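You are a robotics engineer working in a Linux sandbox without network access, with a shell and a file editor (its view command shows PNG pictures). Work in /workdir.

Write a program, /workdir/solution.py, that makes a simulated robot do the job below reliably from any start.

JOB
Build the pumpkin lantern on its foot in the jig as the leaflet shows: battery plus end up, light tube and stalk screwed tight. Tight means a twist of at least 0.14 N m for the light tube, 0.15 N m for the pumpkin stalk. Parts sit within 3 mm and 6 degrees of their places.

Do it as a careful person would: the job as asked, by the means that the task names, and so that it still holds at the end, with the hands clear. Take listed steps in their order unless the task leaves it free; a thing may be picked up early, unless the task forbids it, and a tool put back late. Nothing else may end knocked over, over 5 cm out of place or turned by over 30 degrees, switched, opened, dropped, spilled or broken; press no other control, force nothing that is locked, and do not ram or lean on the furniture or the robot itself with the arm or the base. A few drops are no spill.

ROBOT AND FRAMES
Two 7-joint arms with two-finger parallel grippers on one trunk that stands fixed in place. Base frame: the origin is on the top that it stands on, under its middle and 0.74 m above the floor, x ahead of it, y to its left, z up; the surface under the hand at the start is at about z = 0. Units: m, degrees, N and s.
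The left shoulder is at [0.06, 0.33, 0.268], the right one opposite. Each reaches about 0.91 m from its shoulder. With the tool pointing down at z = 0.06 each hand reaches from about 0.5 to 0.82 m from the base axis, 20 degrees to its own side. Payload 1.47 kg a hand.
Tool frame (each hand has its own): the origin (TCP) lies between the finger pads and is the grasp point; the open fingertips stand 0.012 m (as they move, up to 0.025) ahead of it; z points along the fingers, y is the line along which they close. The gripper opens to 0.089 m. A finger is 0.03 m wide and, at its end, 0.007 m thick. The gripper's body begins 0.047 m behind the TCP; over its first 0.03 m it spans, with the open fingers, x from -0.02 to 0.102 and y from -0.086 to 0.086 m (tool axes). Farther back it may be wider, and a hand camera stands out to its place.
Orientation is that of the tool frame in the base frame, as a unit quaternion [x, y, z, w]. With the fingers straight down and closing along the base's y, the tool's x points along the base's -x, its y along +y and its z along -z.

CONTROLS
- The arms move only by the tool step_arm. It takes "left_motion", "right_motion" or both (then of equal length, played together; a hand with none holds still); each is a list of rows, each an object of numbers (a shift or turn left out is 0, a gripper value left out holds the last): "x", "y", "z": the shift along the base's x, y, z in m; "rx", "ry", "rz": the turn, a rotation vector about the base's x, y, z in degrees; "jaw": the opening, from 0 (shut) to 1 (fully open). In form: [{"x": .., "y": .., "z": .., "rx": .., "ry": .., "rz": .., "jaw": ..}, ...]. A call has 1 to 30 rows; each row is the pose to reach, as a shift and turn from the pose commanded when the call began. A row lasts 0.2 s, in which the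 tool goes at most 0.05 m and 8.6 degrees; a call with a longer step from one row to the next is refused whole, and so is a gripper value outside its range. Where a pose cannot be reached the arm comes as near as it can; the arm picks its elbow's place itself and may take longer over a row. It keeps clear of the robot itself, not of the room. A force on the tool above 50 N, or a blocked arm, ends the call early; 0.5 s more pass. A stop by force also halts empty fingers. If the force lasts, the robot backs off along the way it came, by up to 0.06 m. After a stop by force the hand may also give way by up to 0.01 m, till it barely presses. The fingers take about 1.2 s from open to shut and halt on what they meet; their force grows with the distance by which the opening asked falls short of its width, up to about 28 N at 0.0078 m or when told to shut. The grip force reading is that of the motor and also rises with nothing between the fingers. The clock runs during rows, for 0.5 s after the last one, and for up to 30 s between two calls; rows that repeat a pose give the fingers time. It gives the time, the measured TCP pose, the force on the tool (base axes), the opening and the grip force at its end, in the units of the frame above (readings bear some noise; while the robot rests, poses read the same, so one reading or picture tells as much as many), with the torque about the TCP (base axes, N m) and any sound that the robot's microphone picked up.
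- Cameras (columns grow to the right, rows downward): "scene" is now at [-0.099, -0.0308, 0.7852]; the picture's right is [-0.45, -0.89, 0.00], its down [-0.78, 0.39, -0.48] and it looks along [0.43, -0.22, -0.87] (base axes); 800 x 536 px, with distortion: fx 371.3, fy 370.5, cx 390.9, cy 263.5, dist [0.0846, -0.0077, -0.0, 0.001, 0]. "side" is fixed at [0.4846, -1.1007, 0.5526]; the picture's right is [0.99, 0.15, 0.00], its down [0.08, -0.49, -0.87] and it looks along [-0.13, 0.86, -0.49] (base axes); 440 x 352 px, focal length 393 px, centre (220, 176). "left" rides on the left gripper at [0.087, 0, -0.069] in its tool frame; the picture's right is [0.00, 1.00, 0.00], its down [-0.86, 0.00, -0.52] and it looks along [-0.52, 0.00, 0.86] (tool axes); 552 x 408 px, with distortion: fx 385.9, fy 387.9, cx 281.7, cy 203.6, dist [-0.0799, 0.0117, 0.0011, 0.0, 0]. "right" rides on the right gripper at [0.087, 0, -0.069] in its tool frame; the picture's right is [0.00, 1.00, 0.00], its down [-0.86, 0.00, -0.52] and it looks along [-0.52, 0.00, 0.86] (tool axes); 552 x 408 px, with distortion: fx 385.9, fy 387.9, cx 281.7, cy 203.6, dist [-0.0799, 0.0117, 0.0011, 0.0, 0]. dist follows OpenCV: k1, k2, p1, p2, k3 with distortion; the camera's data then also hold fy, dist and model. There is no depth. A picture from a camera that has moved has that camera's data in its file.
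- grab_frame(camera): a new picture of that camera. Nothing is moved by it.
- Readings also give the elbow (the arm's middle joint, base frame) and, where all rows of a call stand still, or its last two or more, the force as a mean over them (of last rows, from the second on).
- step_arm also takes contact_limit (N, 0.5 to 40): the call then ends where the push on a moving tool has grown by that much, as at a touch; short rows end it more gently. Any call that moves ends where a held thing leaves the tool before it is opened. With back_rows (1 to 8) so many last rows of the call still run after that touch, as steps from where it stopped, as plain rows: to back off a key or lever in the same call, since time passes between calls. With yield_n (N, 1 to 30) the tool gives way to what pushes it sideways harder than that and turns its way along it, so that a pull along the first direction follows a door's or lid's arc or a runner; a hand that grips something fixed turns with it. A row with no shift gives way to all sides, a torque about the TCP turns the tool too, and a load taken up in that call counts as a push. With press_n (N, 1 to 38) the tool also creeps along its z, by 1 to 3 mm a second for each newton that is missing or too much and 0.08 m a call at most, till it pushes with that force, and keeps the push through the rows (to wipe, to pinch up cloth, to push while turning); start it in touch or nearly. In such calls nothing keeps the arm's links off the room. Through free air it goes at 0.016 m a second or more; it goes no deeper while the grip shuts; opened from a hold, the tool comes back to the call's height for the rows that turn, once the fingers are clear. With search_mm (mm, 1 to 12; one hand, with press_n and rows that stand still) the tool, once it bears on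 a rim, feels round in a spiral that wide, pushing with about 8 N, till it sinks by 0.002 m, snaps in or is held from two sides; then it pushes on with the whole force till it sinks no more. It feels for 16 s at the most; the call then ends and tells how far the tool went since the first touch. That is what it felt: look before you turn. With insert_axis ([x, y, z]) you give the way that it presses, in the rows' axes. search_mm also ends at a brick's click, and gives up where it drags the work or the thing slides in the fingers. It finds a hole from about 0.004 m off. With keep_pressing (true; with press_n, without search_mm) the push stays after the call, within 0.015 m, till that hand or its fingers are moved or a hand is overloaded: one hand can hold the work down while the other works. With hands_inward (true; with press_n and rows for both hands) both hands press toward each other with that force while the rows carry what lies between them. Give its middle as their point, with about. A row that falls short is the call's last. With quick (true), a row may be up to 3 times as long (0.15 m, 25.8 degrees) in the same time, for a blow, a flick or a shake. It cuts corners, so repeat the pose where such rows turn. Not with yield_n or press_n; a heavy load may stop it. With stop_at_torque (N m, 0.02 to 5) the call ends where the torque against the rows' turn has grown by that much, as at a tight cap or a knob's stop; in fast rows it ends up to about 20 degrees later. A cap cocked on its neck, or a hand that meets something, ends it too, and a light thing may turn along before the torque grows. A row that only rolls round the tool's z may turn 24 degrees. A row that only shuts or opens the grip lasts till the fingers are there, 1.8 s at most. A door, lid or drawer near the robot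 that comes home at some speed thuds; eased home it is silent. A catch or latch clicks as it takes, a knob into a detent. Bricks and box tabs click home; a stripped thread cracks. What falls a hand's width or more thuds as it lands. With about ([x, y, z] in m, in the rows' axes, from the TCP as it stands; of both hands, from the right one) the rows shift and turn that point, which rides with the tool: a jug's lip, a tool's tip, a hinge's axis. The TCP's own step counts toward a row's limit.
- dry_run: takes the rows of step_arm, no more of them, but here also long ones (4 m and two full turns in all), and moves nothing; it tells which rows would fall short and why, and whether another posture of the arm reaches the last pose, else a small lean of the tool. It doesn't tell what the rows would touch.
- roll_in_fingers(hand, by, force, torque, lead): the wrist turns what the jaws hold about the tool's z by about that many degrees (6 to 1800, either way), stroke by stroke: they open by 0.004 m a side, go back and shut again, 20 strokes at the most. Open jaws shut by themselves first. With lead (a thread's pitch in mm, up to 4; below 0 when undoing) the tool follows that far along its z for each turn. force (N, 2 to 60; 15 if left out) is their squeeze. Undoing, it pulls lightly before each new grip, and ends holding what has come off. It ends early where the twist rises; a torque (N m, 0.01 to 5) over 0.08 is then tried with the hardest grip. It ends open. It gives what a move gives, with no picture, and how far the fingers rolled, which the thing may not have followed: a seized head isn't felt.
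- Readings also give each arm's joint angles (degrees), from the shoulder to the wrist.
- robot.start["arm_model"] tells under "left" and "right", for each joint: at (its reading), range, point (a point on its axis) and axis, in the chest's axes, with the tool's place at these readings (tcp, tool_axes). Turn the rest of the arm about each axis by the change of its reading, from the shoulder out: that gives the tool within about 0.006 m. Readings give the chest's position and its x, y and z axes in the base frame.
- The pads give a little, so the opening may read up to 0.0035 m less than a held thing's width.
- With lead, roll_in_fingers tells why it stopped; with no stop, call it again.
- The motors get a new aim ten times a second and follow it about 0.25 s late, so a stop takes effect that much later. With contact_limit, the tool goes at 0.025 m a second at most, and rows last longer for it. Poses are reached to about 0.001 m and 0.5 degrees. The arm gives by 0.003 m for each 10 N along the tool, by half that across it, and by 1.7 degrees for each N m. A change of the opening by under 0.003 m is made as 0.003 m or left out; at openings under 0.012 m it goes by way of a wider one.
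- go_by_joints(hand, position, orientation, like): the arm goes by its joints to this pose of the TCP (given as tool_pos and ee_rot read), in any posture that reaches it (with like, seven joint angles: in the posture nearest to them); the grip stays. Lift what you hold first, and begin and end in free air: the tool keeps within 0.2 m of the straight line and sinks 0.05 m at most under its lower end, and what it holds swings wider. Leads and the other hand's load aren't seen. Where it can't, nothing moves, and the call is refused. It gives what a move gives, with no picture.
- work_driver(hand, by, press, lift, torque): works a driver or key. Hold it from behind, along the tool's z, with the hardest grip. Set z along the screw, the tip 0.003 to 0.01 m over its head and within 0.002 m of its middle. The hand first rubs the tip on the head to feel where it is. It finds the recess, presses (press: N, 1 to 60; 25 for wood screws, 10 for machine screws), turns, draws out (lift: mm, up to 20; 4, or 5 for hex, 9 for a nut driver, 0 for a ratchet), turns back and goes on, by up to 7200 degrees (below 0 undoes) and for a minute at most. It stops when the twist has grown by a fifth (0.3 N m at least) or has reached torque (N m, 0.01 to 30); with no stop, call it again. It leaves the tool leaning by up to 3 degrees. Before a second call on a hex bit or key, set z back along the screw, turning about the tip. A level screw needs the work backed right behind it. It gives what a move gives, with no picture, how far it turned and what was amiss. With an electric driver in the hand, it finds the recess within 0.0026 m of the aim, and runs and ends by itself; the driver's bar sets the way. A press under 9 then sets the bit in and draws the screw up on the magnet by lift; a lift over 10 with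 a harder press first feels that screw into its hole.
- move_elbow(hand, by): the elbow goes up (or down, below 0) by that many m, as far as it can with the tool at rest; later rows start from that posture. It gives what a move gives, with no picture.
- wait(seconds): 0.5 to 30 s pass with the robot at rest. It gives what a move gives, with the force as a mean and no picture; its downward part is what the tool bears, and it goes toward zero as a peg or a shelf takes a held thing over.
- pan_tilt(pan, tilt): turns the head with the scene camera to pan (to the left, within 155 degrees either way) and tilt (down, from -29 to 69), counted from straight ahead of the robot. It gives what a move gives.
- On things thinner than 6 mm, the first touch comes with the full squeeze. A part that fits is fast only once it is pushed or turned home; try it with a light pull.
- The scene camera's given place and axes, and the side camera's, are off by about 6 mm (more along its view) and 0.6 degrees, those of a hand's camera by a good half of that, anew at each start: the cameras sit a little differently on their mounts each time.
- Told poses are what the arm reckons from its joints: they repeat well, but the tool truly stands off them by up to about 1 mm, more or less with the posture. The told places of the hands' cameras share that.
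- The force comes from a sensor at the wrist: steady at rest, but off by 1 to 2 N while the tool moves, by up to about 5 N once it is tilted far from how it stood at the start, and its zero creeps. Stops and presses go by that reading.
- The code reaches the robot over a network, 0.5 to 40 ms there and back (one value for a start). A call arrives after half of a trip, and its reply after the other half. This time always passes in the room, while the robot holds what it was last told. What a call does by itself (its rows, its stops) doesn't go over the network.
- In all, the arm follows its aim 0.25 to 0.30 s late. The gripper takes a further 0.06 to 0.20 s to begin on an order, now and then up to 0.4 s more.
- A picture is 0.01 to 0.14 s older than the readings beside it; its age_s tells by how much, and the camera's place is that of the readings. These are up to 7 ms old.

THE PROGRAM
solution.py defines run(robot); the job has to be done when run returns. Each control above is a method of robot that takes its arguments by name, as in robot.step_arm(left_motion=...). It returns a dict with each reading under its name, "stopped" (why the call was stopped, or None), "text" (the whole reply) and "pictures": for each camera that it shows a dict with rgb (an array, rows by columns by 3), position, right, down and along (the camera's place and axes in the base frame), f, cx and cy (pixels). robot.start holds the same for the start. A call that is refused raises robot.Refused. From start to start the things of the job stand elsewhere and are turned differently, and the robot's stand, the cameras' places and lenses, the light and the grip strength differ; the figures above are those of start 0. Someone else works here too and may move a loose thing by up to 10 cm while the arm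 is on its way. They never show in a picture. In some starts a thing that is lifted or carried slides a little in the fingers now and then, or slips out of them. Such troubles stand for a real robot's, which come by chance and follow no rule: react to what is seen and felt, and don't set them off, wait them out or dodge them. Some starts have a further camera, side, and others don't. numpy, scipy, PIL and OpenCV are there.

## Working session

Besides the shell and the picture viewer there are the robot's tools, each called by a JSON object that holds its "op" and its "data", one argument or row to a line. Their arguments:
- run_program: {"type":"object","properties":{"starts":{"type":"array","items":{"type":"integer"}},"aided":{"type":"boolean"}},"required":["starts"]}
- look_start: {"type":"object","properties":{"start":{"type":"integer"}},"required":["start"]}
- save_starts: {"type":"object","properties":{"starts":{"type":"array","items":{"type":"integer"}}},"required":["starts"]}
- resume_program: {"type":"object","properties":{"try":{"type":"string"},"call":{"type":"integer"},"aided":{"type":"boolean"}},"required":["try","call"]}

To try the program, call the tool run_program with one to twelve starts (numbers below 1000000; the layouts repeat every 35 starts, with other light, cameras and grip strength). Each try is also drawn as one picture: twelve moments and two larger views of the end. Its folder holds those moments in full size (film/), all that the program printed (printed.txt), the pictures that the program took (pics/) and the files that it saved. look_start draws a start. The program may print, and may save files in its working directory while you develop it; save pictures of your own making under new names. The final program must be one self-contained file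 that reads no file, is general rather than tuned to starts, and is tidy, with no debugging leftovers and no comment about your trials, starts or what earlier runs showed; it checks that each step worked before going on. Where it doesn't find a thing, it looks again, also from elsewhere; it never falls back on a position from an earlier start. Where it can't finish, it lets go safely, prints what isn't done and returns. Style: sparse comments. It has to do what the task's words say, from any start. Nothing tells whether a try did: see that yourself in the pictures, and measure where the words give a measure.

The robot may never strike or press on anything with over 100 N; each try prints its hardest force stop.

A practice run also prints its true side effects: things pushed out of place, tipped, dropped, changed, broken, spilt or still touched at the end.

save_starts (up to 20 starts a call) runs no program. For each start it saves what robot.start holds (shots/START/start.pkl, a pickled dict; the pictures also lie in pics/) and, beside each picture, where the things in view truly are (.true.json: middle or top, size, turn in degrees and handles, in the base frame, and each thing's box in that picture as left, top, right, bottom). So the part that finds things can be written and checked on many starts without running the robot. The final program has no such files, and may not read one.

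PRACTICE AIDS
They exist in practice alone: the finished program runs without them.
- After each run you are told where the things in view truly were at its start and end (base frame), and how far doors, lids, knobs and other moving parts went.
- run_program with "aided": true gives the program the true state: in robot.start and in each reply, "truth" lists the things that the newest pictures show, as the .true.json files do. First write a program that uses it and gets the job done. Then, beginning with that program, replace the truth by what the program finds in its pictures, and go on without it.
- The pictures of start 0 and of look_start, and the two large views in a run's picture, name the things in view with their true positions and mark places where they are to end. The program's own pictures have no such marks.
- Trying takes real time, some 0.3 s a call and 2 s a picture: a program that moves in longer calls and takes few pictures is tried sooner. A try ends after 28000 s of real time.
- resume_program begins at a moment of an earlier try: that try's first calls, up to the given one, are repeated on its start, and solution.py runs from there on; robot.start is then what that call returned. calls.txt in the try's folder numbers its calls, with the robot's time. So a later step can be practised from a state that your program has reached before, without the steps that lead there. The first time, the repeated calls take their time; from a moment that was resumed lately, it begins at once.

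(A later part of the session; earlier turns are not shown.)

View /tmp/a.png

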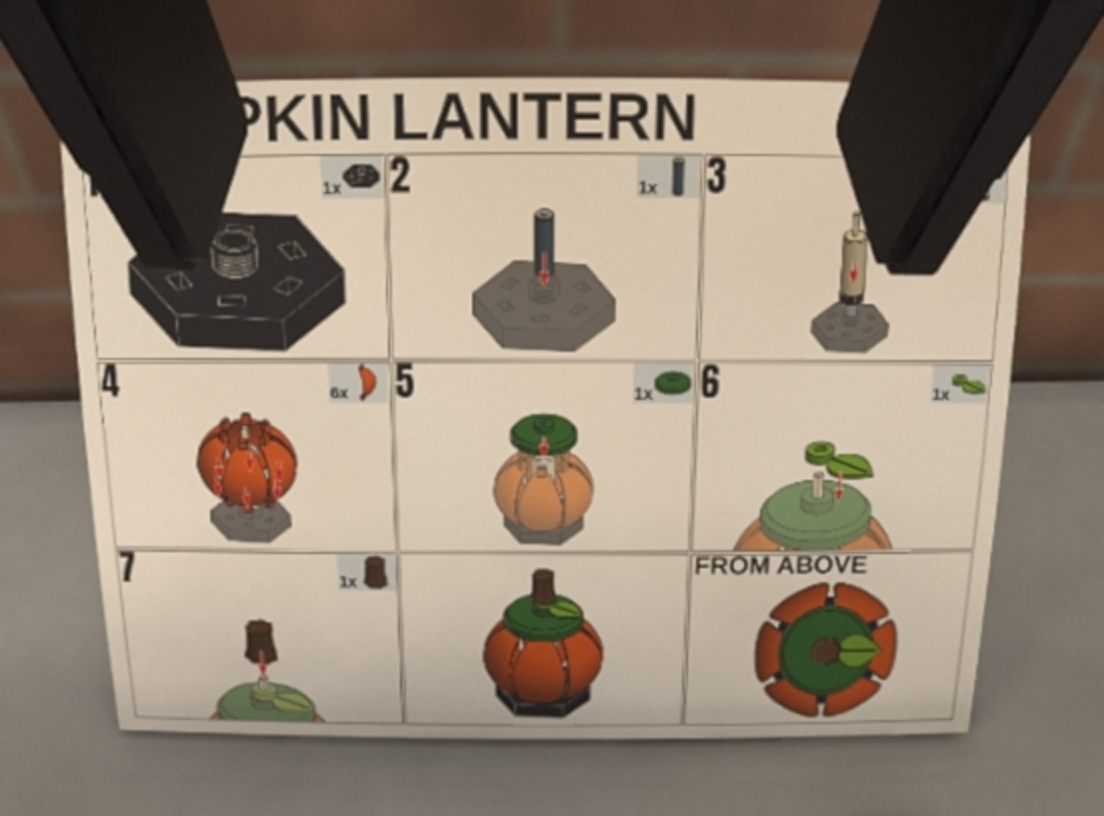

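View /tmp/b.png

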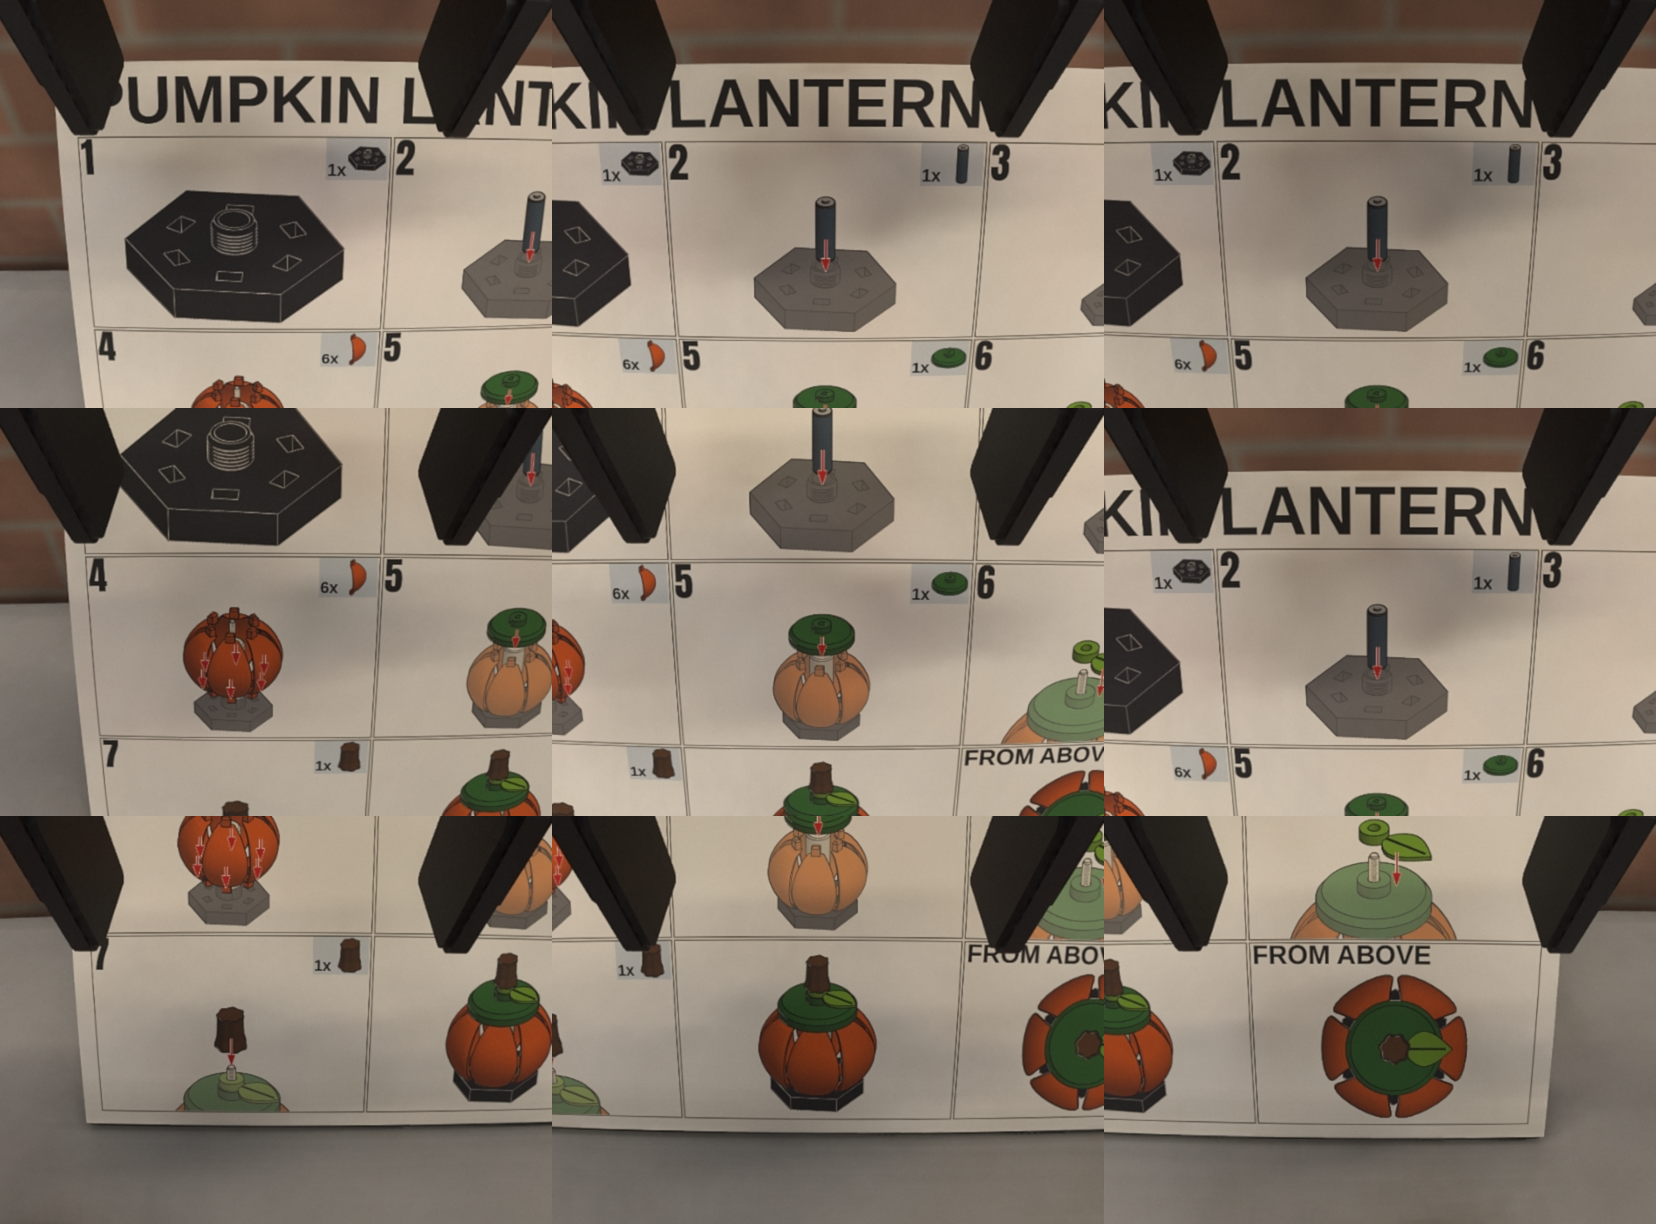

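```bash
cd /workdir; python3 -c "
import cv2,numpy as np,glob
ims=[cv2.imread(f'runs/004_start2/pics/{n}_left.png')[40:340,110:450] for n in ('024','026')]
cv2.imwrite('/tmp/a.png',cv2.resize(np.hstack(ims),None,fx=2.3,fy=2.3,interpolation=cv2.INTER_CUBIC))
"
```

```text
(no output)
```

View /tmp/a.png

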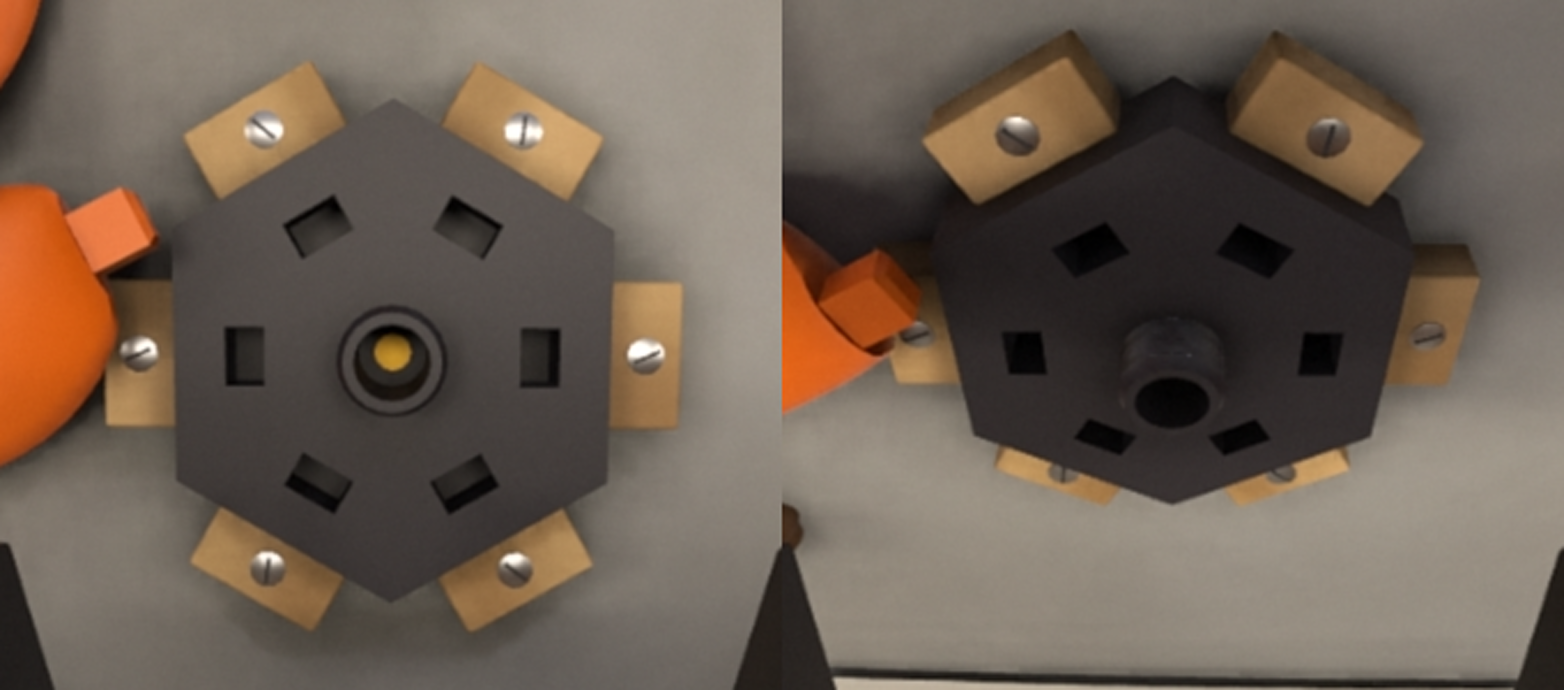

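```bash
cd /workdir; cat > dev/ex.py <<'E'
import numpy as np, time, os, pickle
from scipy.spatial.transform import Rotation as Rot
CAM=np.array([0.087,0,-0.069]); ALONG=np.array([-0.517,0,0.856])
R0=np.array([[-1,0,0],[0,1,0],[0,0,-1.]])
def pose(r,h): return np.array(r[h+'_tool_pos']),Rot.from_quat(r[h+'_ee_rot']).as_matrix()
def look_pose(target,d,az,el):
    az=np.radians(az); 
    R=Rot.from_euler('z',az).as_matrix()@Rot.from_euler('y',-np.radians(el-31.1)).as_matrix()@R0
    c=np.array(target)-d*(R@ALONG)
    return c-R@CAM,R
def go(robot,h,p,R,**k):
    try:
        r=robot.go_by_joints(hand=h,position=list(map(float,p)),orientation=list(map(float,Rot.from_matrix(R).as_quat())),**k)
        if r['stopped']: print('stopped',r['stopped'])
        return r
    except robot.Refused as e: print('refused',str(e)[:150])
shots=[]
def snap(robot,h,tag):
    r=robot.grab_frame(camera=h); p=r['pictures'][h]; shots.append((tag,p,r.get('truth'))); return p
def dump(name='shots.pkl'): pickle.dump(shots,open(name,'wb'))
E
cat > solution.py <<'E'
import sys; sys.path.insert(0,'/workdir/dev')
from ex import *
def run(robot):
    print(robot.start['truth'][1])
    go(robot,'left',(0.35,0.1,0.3),R0)
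    for tag,tgt in (('lobe',(0.404,0.162,0.019)),('crown',(0.298,0.274,0.012))):
        for az,el,d in ((0,0,0.19),(20,50,0.19),(-20,75,0.2),(-70,0,0.19),(-70,50,0.19),(-70,80,0.2),(-115,70,0.2),(-160,50,0.2),(60,50,0.2),(110,45,0.2)):
            p,R=look_pose(tgt,d,az,el)
            if p[2]<0.06: p[2]=0.06
            if go(robot,'left',p+[0,0,0.1],R) and go(robot,'left',p,R):
                snap(robot,'left',(tag,az,el))
                go(robot,'left',p+[0,0,0.1],R)
    dump()
E
```

```text
(no output)
```

{"op": "run_program", "data": {
  "starts": [2],
  "aided": true
}}

```text
start 2: the program ran to its end; ended at 102 s after 78 calls; force stops 0; side effects: none; picture: runs/005_start2/film.png
truly, at the start (base frame, m): battery middle [0.083, -0.005, 0.025], turned -147.0 degrees; pumpkin lobe middle [0.189, 0.031, 0.019], turned 28.0 degrees; pumpkin lobe middle [0.404, 0.162, 0.019], turned 20.0 degrees; pumpkin lobe middle [0.173, -0.104, 0.019], turned 30.0 degrees; pumpkin lobe middle [0.285, -0.406, 0.019], turned -105.0 degrees; pumpkin lobe middle [0.327, -0.199, 0.019], turned -63.0 degrees; pumpkin lobe middle [0.24, -0.206, 0.019], turned -175.0 degrees; pumpkin crown middle [0.298, 0.274, 0.012], turned -93.0 degrees; pumpkin leaf middle [0.386, -0.368, 0.004], turned -136.0 degrees; light tube middle [0.178, -0.391, 0.016], turned 0.0 degrees; pumpkin stalk middle [0.416, -0.224, 0.016], turned 43.0 degrees; lantern foot middle [0.33, -0.1, 0.016], turned -90.0 degrees; lantern leaflet middle [0.609, -0.138, 0.133], turned -92.0 degrees
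truly, at the end (base frame, m): battery middle [0.083, -0.005, 0.025], turned -147.0 degrees; pumpkin lobe middle [0.189, 0.031, 0.019], turned 28.0 degrees; pumpkin lobe middle [0.404, 0.162, 0.019], turned 20.0 degrees; pumpkin lobe middle [0.173, -0.104, 0.019], turned 30.0 degrees; pumpkin lobe middle [0.285, -0.406, 0.019], turned -105.0 degrees; pumpkin lobe middle [0.327, -0.199, 0.019], turned -63.0 degrees; pumpkin lobe middle [0.24, -0.206, 0.019], turned -175.0 degrees; pumpkin crown middle [0.298, 0.274, 0.012], turned -93.0 degrees; pumpkin leaf middle [0.386, -0.368, 0.004], turned -136.0 degrees; light tube middle [0.178, -0.391, 0.016], turned 0.0 degrees; pumpkin stalk middle [0.416, -0.224, 0.016], turned 43.0 degrees; lantern foot middle [0.33, -0.1, 0.016], turned -90.0 degrees
{'name': 'pumpkin lobe', 'centre': [0.189, 0.031, 0.019], 'size': [0.039, 0.06, 0.112], 'yaw': 28.0, 'tilt': 79, 'foot_top_z': [-0.01, 0.049]}
refused it found no way there; nothing moved
```

```bash
cd /workdir; cat > dev/mont.py <<'E'
import cv2,numpy as np,pickle,sys
def mont(ims,n,out='/tmp/a.png',s=1,labels=None):
    ims=[np.ascontiguousarray(i) for i in ims]
    if s!=1: ims=[cv2.resize(i,None,fx=s,fy=s,interpolation=cv2.INTER_CUBIC if s>1 else cv2.INTER_AREA) for i in ims]
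    h=max(i.shape[0] for i in ims); w=max(i.shape[1] for i in ims)
    o=np.zeros((h*((len(ims)+n-1)//n),w*n,3),np.uint8)
    for k,i in enumerate(ims):
        if i.ndim==2: i=np.dstack([i]*3)
        if labels: cv2.putText(i,str(labels[k]),(3,14),0,0.45,(255,255,0),1,cv2.LINE_AA)
        o[k//n*h:k//n*h+i.shape[0],k%n*w:k%n*w+i.shape[1]]=i
    cv2.imwrite(out,o[...,::-1])
E
python3 -c "
import sys; sys.path.insert(0,'dev')
from mont import *
S=pickle.load(open('runs/005_start2/shots.pkl','rb'))
L=[s for s in S if s[0][0]=='lobe']
mont([s[1]['rgb'][50:360,120:450] for s in L],4,labels=[s[0] for s in L],s=1.1)
L=[s for s in S if s[0][0]=='crown'][:4]
mont([s[1]['rgb'][50:360,120:450] for s in L],4,'/tmp/b.png',labels=[s[0] for s in L],s=1.1)
"
```

```text
(no output)
```

View /tmp/a.png

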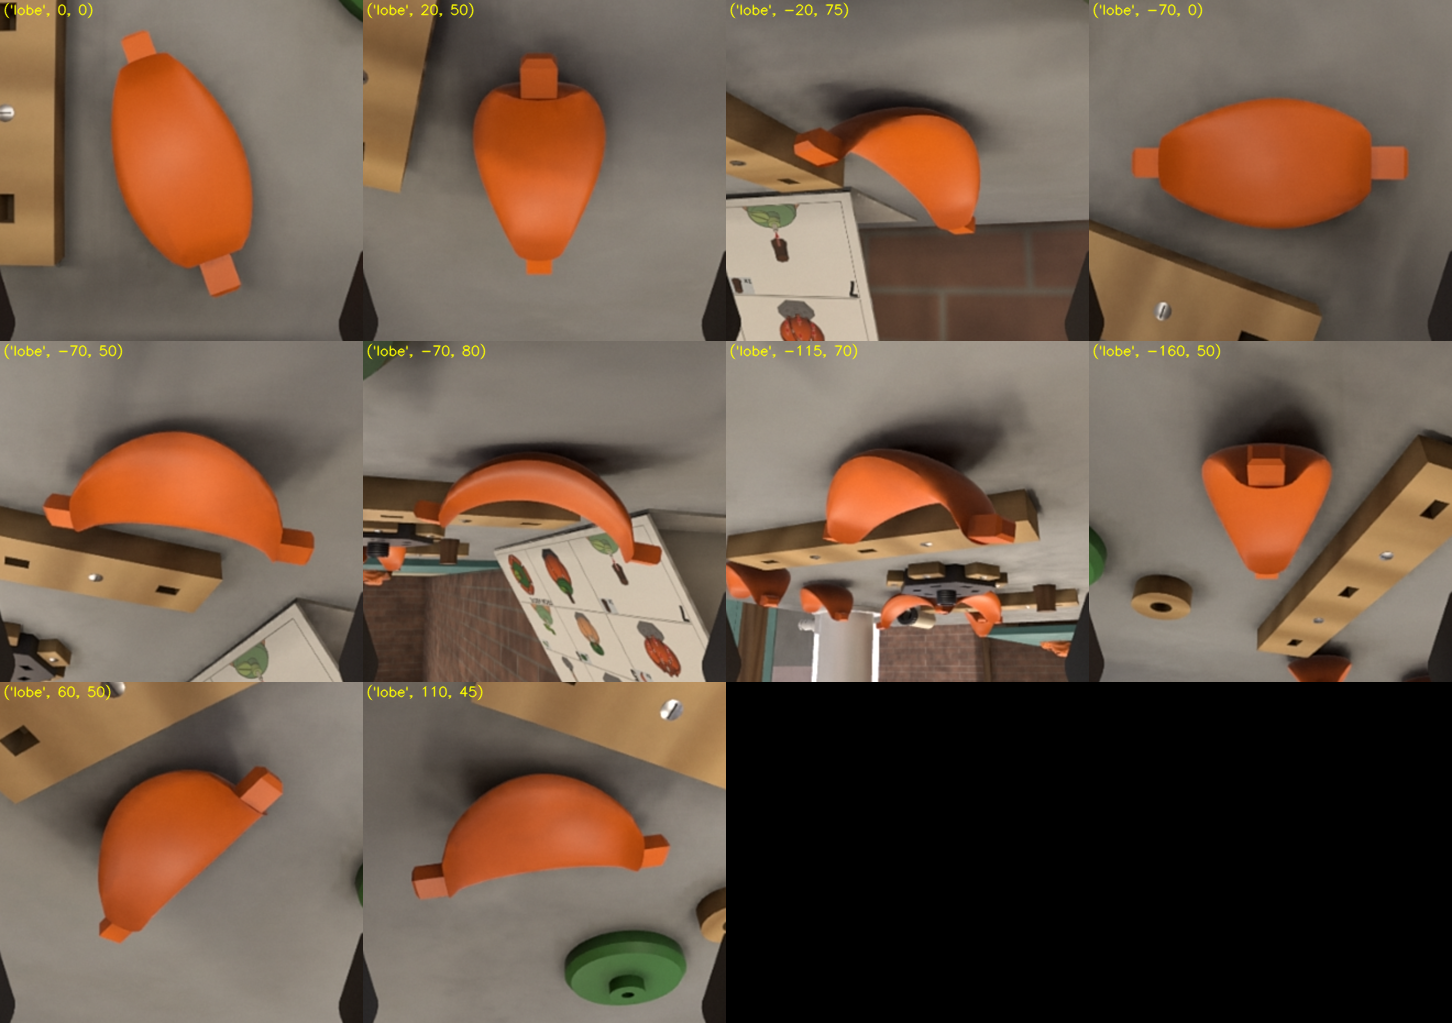

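View /tmp/b.png

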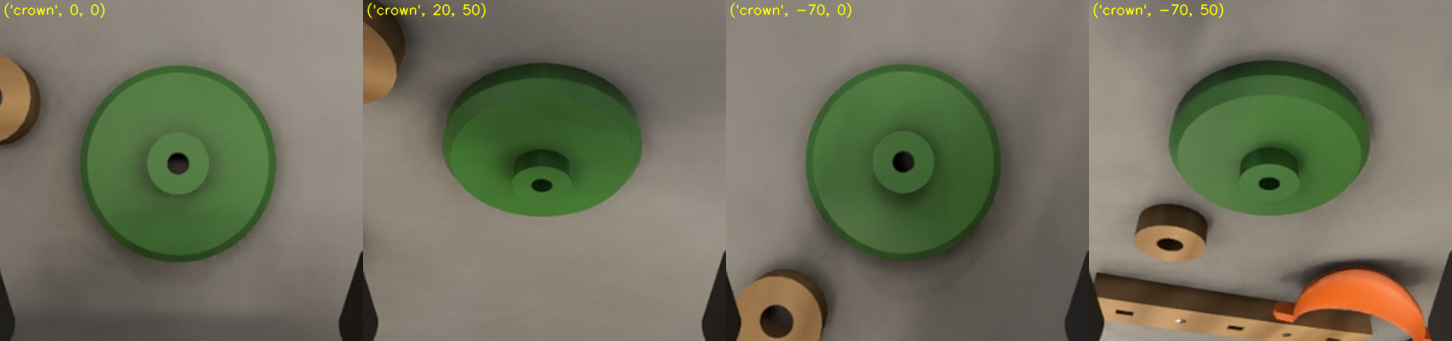

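```bash
cd /workdir; cat > solution.py <<'E'
import sys; sys.path.insert(0,'/workdir/dev')
from ex import *
def run(robot):
    go(robot,'left',(0.35,0.25,0.3),R0)
    for h,tag,tgt,views in (('right','tube',(0.573,-0.462,0.016),((0,0,0.19),(70,0,0.19),(70,45,0.19),(-110,70,0.2),(70,70,0.2),(-21,70,0.2))),
                      ('right','leaf',(0.379,-0.43,0.004),((0,0,0.15),(90,0,0.15),(-90,55,0.17),(0,55,0.17))),
                      ('right','stalk',(0.463,-0.127,0.016),((0,0,0.16),(90,10,0.16),(60,60,0.17),(20,60,0.17))),
                      ('left','bat',(0.286,0.168,0.035),((0,0,0.17),(-90,10,0.17),(-90,60,0.17),(-45,70,0.17)))):
        for az,el,d in views:
            p,R=look_pose(tgt,d,az,el)
            if p[2]<0.06: p[2]=0.06
            if go(robot,h,p+[0,0,0.1],R) and go(robot,h,p,R):
                snap(robot,h,(tag,az,el))
                go(robot,h,p+[0,0,0.1],R)
        if tag=='stalk': go(robot,h,(0.35,-0.4,0.3),R0)
    for tgt,d,az,el in (((0,0,0.1),0.45,-150,60),((0,0,0.35),0.5,-130,80),((0,0,0.6),0.5,-130,100),((0,0,0.1),0.4,-110,50)):
        if go(robot,'left',*look_pose(tgt,d,az,el)): snap(robot,'left',('post',az,el))
    snap(robot,'side',('side',))
    dump()
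E
```

```text
(no output)
```

{"op": "run_program", "data": {
  "starts": [13]
}}

```text
start 13: the program ran to its end; ended at 99 s after 78 calls; force stops 1, the hardest at 50 N; side effects: none; picture: runs/006_start13/film.png
truly, at the start (base frame, m): battery middle [0.286, 0.168, 0.025], turned 159.0 degrees; pumpkin lobe middle [0.136, -0.127, 0.019], turned -130.0 degrees; pumpkin lobe middle [0.436, 0.193, 0.019], turned -134.0 degrees; pumpkin lobe middle [0.265, 0.336, 0.019], turned -125.0 degrees; pumpkin lobe middle [0.222, -0.355, 0.019], turned -55.0 degrees; pumpkin lobe middle [0.368, -0.21, 0.019], turned 52.0 degrees; pumpkin lobe middle [0.305, -0.348, 0.019], turned 141.0 degrees; pumpkin crown middle [0.478, 0.306, 0.012], turned -16.0 degrees; pumpkin leaf middle [0.379, -0.43, 0.004], turned 178.0 degrees; light tube middle [0.573, -0.462, 0.016], turned -21.0 degrees; pumpkin stalk middle [0.463, -0.127, 0.016], turned 99.0 degrees; lantern leaflet middle [0.631, -0.03, 0.133], turned -93.0 degrees; lantern foot middle [0.33, -0.1, 0.016], turned -90.0 degrees
truly, at the end (base frame, m): battery middle [0.286, 0.168, 0.025], turned 159.0 degrees; pumpkin lobe middle [0.136, -0.127, 0.019], turned -130.0 degrees; pumpkin lobe middle [0.436, 0.193, 0.019], turned -134.0 degrees; pumpkin lobe middle [0.265, 0.336, 0.019], turned -125.0 degrees; pumpkin lobe middle [0.222, -0.355, 0.019], turned -55.0 degrees; pumpkin lobe middle [0.368, -0.21, 0.019], turned 52.0 degrees; pumpkin lobe middle [0.305, -0.348, 0.019], turned 141.0 degrees; pumpkin crown middle [0.478, 0.306, 0.012], turned -16.0 degrees; pumpkin leaf middle [0.379, -0.43, 0.004], turned 178.0 degrees; light tube middle [0.573, -0.462, 0.016], turned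 -21.0 degrees; pumpkin stalk middle [0.463, -0.127, 0.016], turned 99.0 degrees; lantern foot middle [0.33, -0.1, 0.016], turned -90.0 degrees
refused it found no way there; nothing moved
stopped stopped (right hand): the force on the tool passed its limit at 50 N (the readings are from after the stop); the commanded pose is now the measured one
refused it found no way there; nothing moved
```

```bash
cd /workdir; python3 -c "
import sys; sys.path.insert(0,'dev')
from mont import *
S=pickle.load(open('runs/006_start13/shots.pkl','rb'))
L=[s for s in S if s[0][0]=='tube']
mont([s[1]['rgb'][50:360,110:460] for s in L],3,labels=[s[0] for s in L],s=1.2)
L=[s for s in S if s[0][0] in ('leaf','stalk','bat')]
mont([s[1]['rgb'][110:300,185:375] for s in L],4,'/tmp/b.png',labels=[s[0] for s in L],s=1.6)
L=[s for s in S if s[0][0] in ('post','side')]
mont([s[1]['rgb'][::-1,::-1] if s[0][0]=='post' else s[1]['rgb'] for s in L],3,'/tmp/c.png',labels=[s[0] for s in L],s=0.9)
"
```

```text
(no output)
```

View /tmp/a.png

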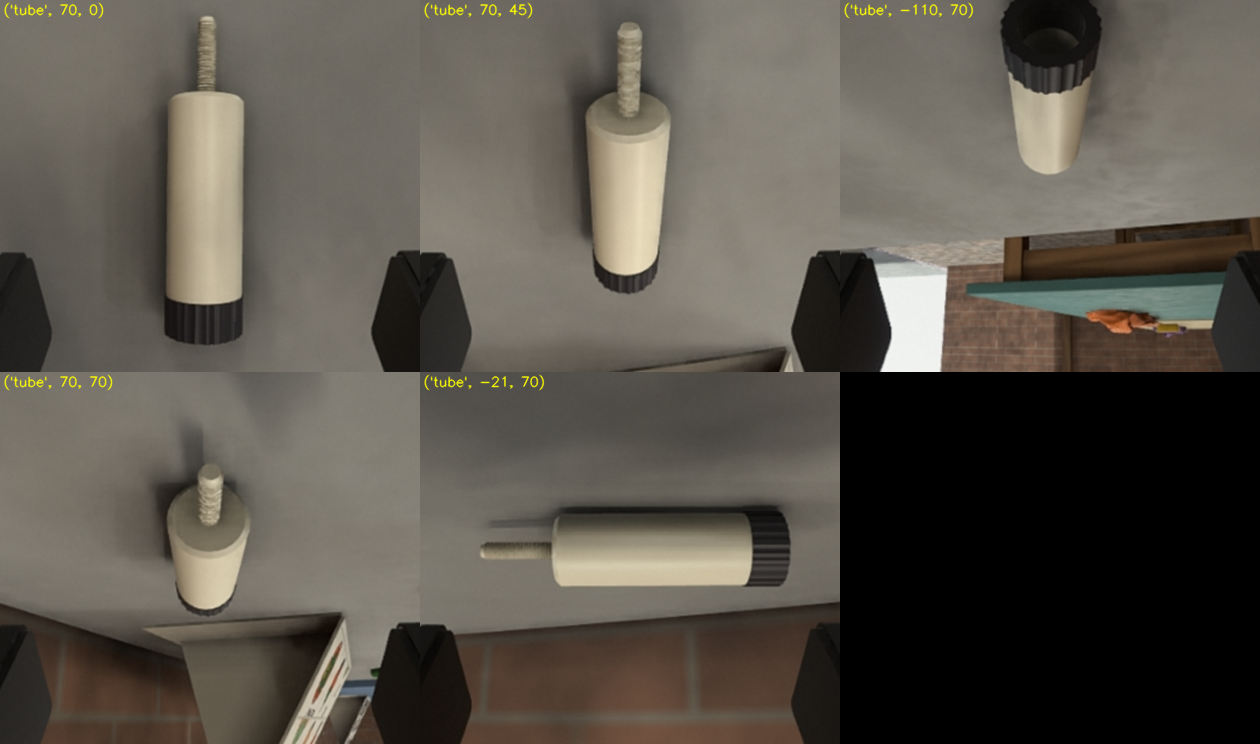

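View /tmp/b.png

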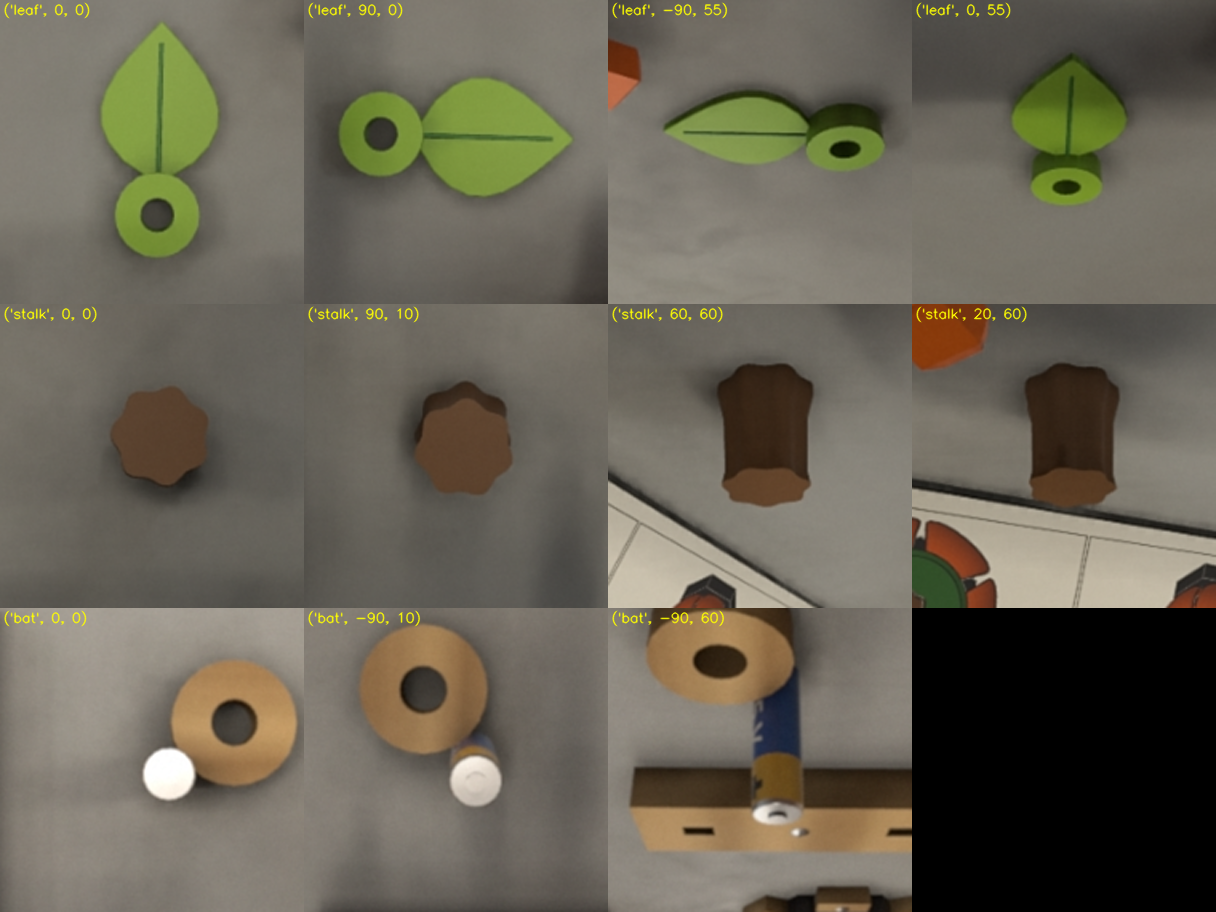

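View /tmp/c.png

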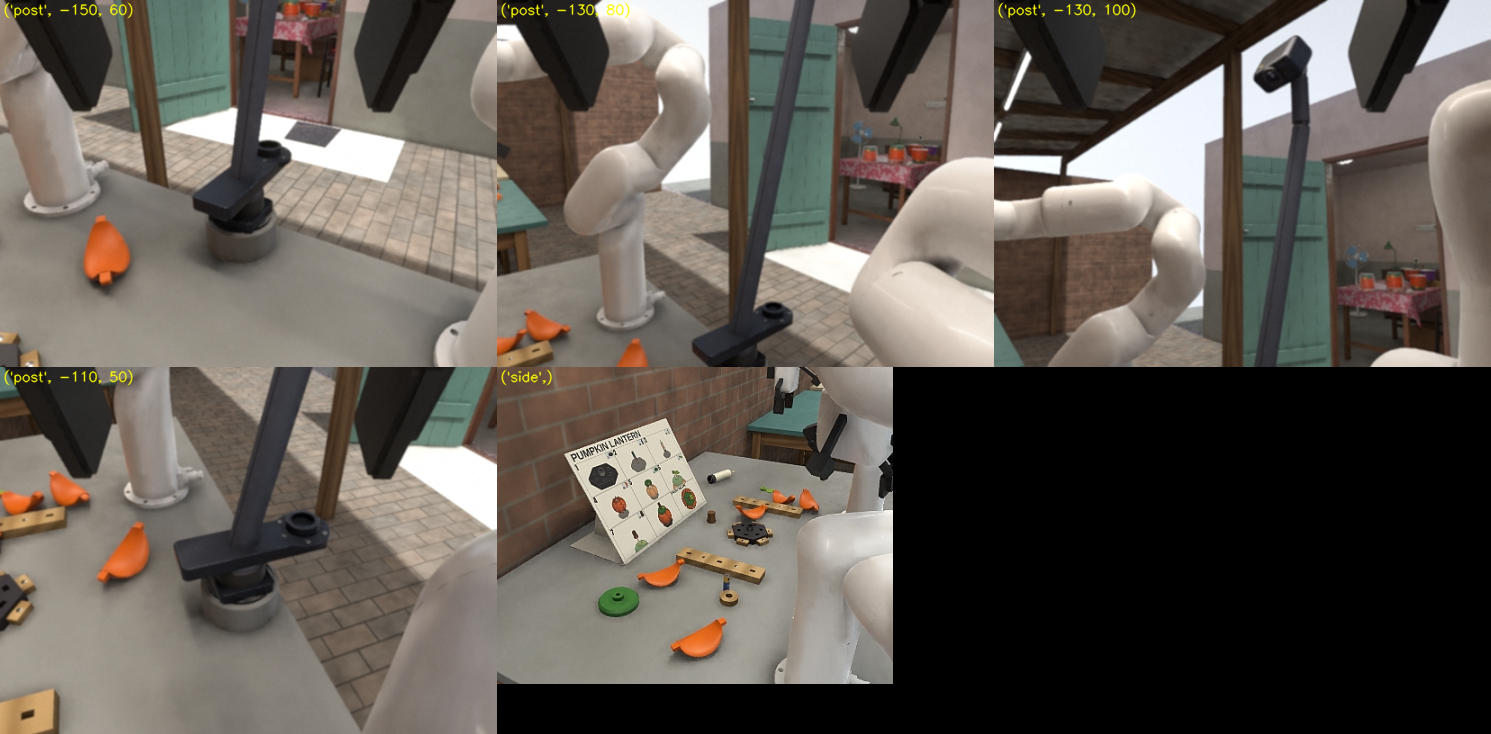

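```bash
cd /workdir; python3 -c "
import sys; sys.path.insert(0,'dev')
from mont import *
S=pickle.load(open('runs/005_start2/shots.pkl','rb'))
L=[s for s in S if s[0][0]=='lobe']
g=lambda i:(255*(i/255.)**0.7).astype(np.uint8)
mont([g(L[5][1]['rgb'][130:250,130:410][::-1,::-1]),g(L[3][1]['rgb'][130:270,140:420]),g(L[6][1]['rgb'][130:250,150:430][::-1,::-1]),np.hstack([g(L[7][1]['rgb'][125:275,210:350][::-1,::-1]),g(L[1][1]['rgb'][90:240,210:350][::-1,::-1])])],2,s=2.8)
"
```

```text
(no output)
```

View /tmp/a.png

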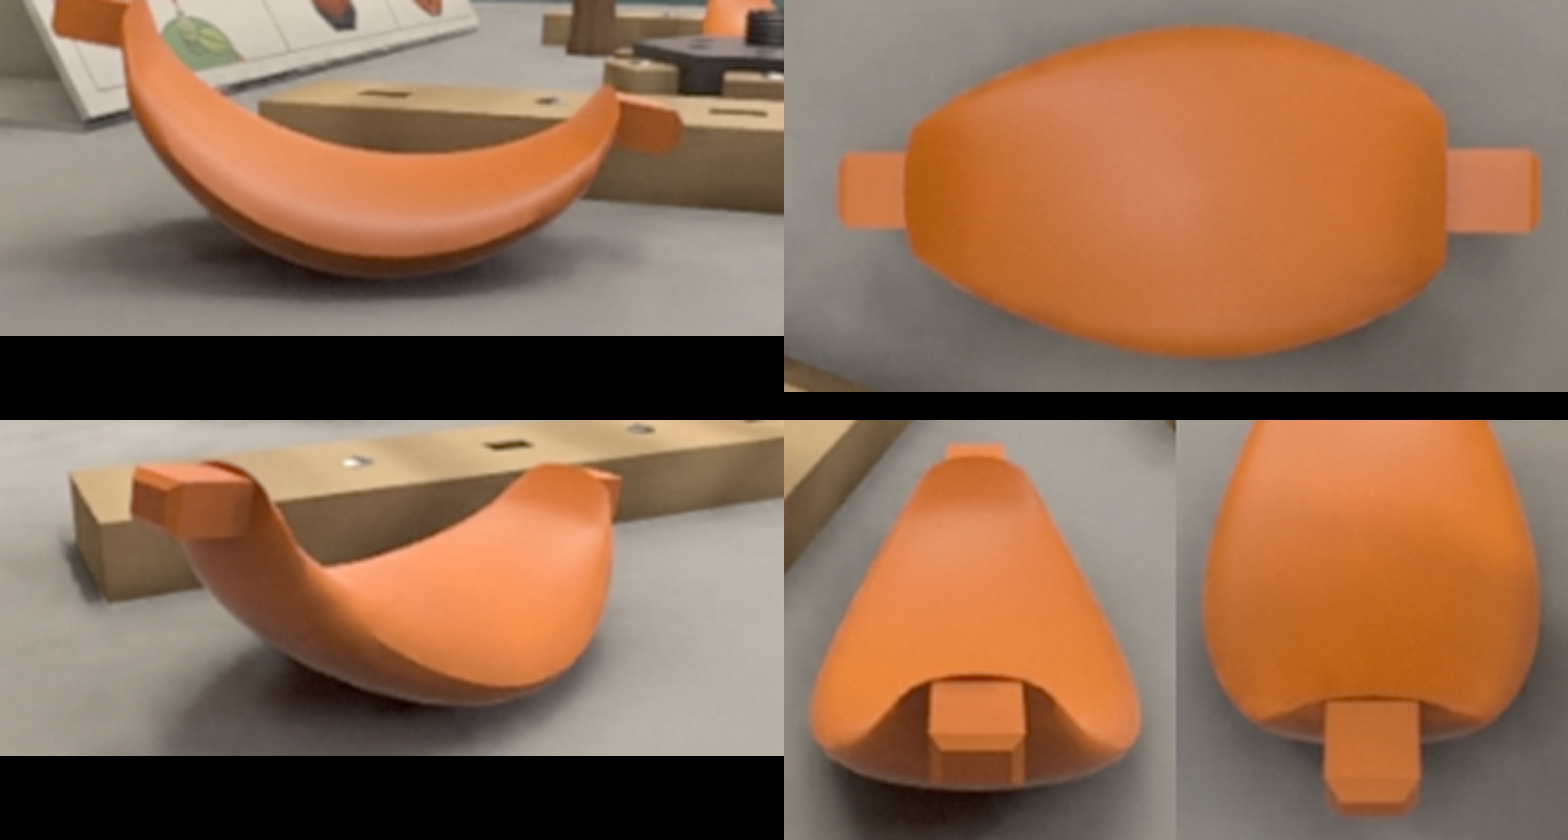

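```bash
cd /workdir; cat > solution.py <<'E'
import sys; sys.path.insert(0,'/workdir/dev')
from ex import *
def run(robot):
    out=[]
    def rec(r,cam,tag):
        p=robot.grab_frame(camera=cam)['pictures'][cam]
        out.append((tag,p,{k:v for k,v in r.items() if k not in('pictures','text')}))
    go(robot,'left',(0.3,0.3,0.35),R0)
    r=go(robot,'right',(0.33,-0.2,0.25),R0)
    r=go(robot,'left',*look_pose((0.33,-0.2,0.33),0.36,-90,85))
    rec(r,'left','g_side')
    Rz=lambda a:Rot.from_euler('z',a,degrees=True).as_matrix()
    r=go(robot,'right',(0.33,-0.2,0.25),Rz(90)@R0)
    rec(r,'left','g_front')
    r=robot.step_arm(right_motion=[{'jaw':0.2}]); print(r['text']); print(r['pictures'].keys())
    rec(r,'left','g_front_closed')
    r=go(robot,'right',(0.33,-0.2,0.25),R0)
    rec(r,'left','g_side_closed')
    r=go(robot,'right',(0.45,-0.33,0.15),R0)
    r=go(robot,'left',*look_pose((0.25,-0.33,0.35),0.7,-100,90))
    rec(r,'left','arm_side'); rec(r,'side','arm_s')
    r=go(robot,'right',(0.3,-0.15,0.2),R0)
    rec(r,'left','arm_front'); rec(r,'side','arm_s')
    r=robot.pan_tilt(pan=-45,tilt=55); print(r['text'],r['pictures'].keys())
    rec(r,'scene','arm_top')
    r=robot.dry_run(right_motion=[{'x':-0.1},{'x':-0.2,'y':-0.15},{'x':0.9}]); print(r)
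    pickle.dump((out,robot.start),open('shots.pkl','wb'))
E
```

```text
(no output)
```

{"op": "run_program", "data": {
  "starts": [13]
}}

```text
start 13: the program ran to its end; ended at 21 s after 20 calls; force stops 0; side effects: none; picture: runs/007_start13/film.png
truly, at the start (base frame, m): battery middle [0.286, 0.168, 0.025], turned 159.0 degrees; pumpkin lobe middle [0.136, -0.127, 0.019], turned -130.0 degrees; pumpkin lobe middle [0.436, 0.193, 0.019], turned -134.0 degrees; pumpkin lobe middle [0.265, 0.336, 0.019], turned -125.0 degrees; pumpkin lobe middle [0.222, -0.355, 0.019], turned -55.0 degrees; pumpkin lobe middle [0.368, -0.21, 0.019], turned 52.0 degrees; pumpkin lobe middle [0.305, -0.348, 0.019], turned 141.0 degrees; pumpkin crown middle [0.478, 0.306, 0.012], turned -16.0 degrees; pumpkin leaf middle [0.379, -0.43, 0.004], turned 178.0 degrees; light tube middle [0.573, -0.462, 0.016], turned -21.0 degrees; pumpkin stalk middle [0.463, -0.127, 0.016], turned 99.0 degrees; lantern leaflet middle [0.631, -0.03, 0.133], turned -93.0 degrees; lantern foot middle [0.33, -0.1, 0.016], turned -90.0 degrees
truly, at the end (base frame, m): battery middle [0.286, 0.168, 0.025], turned 159.0 degrees; pumpkin lobe middle [0.136, -0.127, 0.019], turned -130.0 degrees; pumpkin lobe middle [0.436, 0.193, 0.019], turned -134.0 degrees; pumpkin lobe middle [0.265, 0.336, 0.019], turned -125.0 degrees; pumpkin lobe middle [0.222, -0.355, 0.019], turned -55.0 degrees; pumpkin lobe middle [0.368, -0.21, 0.019], turned 52.0 degrees; pumpkin lobe middle [0.305, -0.348, 0.019], turned 141.0 degrees; pumpkin crown middle [0.478, 0.306, 0.012], turned -16.0 degrees; pumpkin leaf middle [0.379, -0.43, 0.004], turned 178.0 degrees; light tube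 middle [0.573, -0.462, 0.016], turned -21.0 degrees; pumpkin stalk middle [0.463, -0.127, 0.016], turned 99.0 degrees; lantern foot middle [0.33, -0.1, 0.016], turned -90.0 degrees; lantern leaflet middle [0.631, -0.03, 0.133], turned -93.0 degrees
t: 12.9
left_tool_pos: [0.3301, 0.0518, 0.3904]
left_ee_rot: [0.633, 0.629, -0.319, 0.319]
left_ft_force: [2.9, 0.6, 2.8]
left_mean force: [2.9, 0.65, 2.7]
left_moment: [0.26, 0.25, -0.36]
left_grip_width: 0.0888
left_gripper_force: 0.0
left_joint angles: [4.1, -39.5, 11.6, 139.7, 62.5, 74.4, 87.9]
left_elbow: [-0.0871, 0.3298, 0.5269]
right_tool_pos: [0.3305, -0.1997, 0.2497]
right_ee_rot: [0.708, -0.706, -0.001, 0.001]
right_ft_force: [-0.1, -0.4, 0.1]
right_mean force: [-0.04, -0.5, 0.06]
right_moment: [0.07, -0.01, 0.0]
right_grip_width: 0.0176
right_gripper_force: 0.1
right_joint angles: [4.2, -36.7, 17.7, 144.2, 11.0, 71.6, 104.8]
right_elbow: [-0.0759, -0.3239, 0.533]
right joints allow a turn about the tool's z of: [100.0, -360.0]
chest position: [-0.0, 0.0001, 0.2679]
chest axes: [[1.0, 0.0, 0.0], [0.0, 1.0, 0.0], [0.0, 0.0, 1.0]]
head pan, tilt: [-6.6, 61.1]
dict_keys([])
t: 20.9
left_tool_pos: [0.3538, 0.2573, 0.3883]
left_ee_rot: [0.667, 0.56, -0.377, 0.315]
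left_ft_force: [3.4, 0.6, 3.2]
left_moment: [0.35, 0.19, -0.43]
left_grip_width: 0.0888
left_gripper_force: 0.0
left_joint angles: [-5.0, -22.9, -16.4, 126.6, 44.8, 105.5, 62.1]
left_elbow: [-0.0089, 0.339, 0.5581]
right_tool_pos: [0.3, -0.1502, 0.2001]
right_ee_rot: [-0.002, 1.0, -0.002, -0.001]
right_ft_force: [0.2, -0.5, 0.0]
right_moment: [0.07, 0.02, 0.0]
right_grip_width: 0.0176
right_gripper_force: 0.1
right_joint angles: [-41.7, -74.8, 56.6, 145.6, 53.7, 94.8, 166.4]
right_elbow: [-0.116, -0.114, 0.3728]
chest position: [-0.0, 0.0001, 0.2679]
chest axes: [[1.0, 0.0, 0.0], [0.0, 1.0, 0.0], [0.0, 0.0, 1.0]]
head pan, tilt: [-45.0, 54.9] dict_keys([])
{'stopped': None, 'text': "right hand would fall short: row 2, 3 (row 2: the arm would meet the robot's body; short by 0.152 m and 0.0 degrees; no clear posture reaches the last pose from here)", 'right hand would fall short': "row 2, 3 (row 2: the arm would meet the robot's body; short by 0.152 m and 0.0 degrees; no clear posture reaches the last pose from here)", 'pictures': {}}
```

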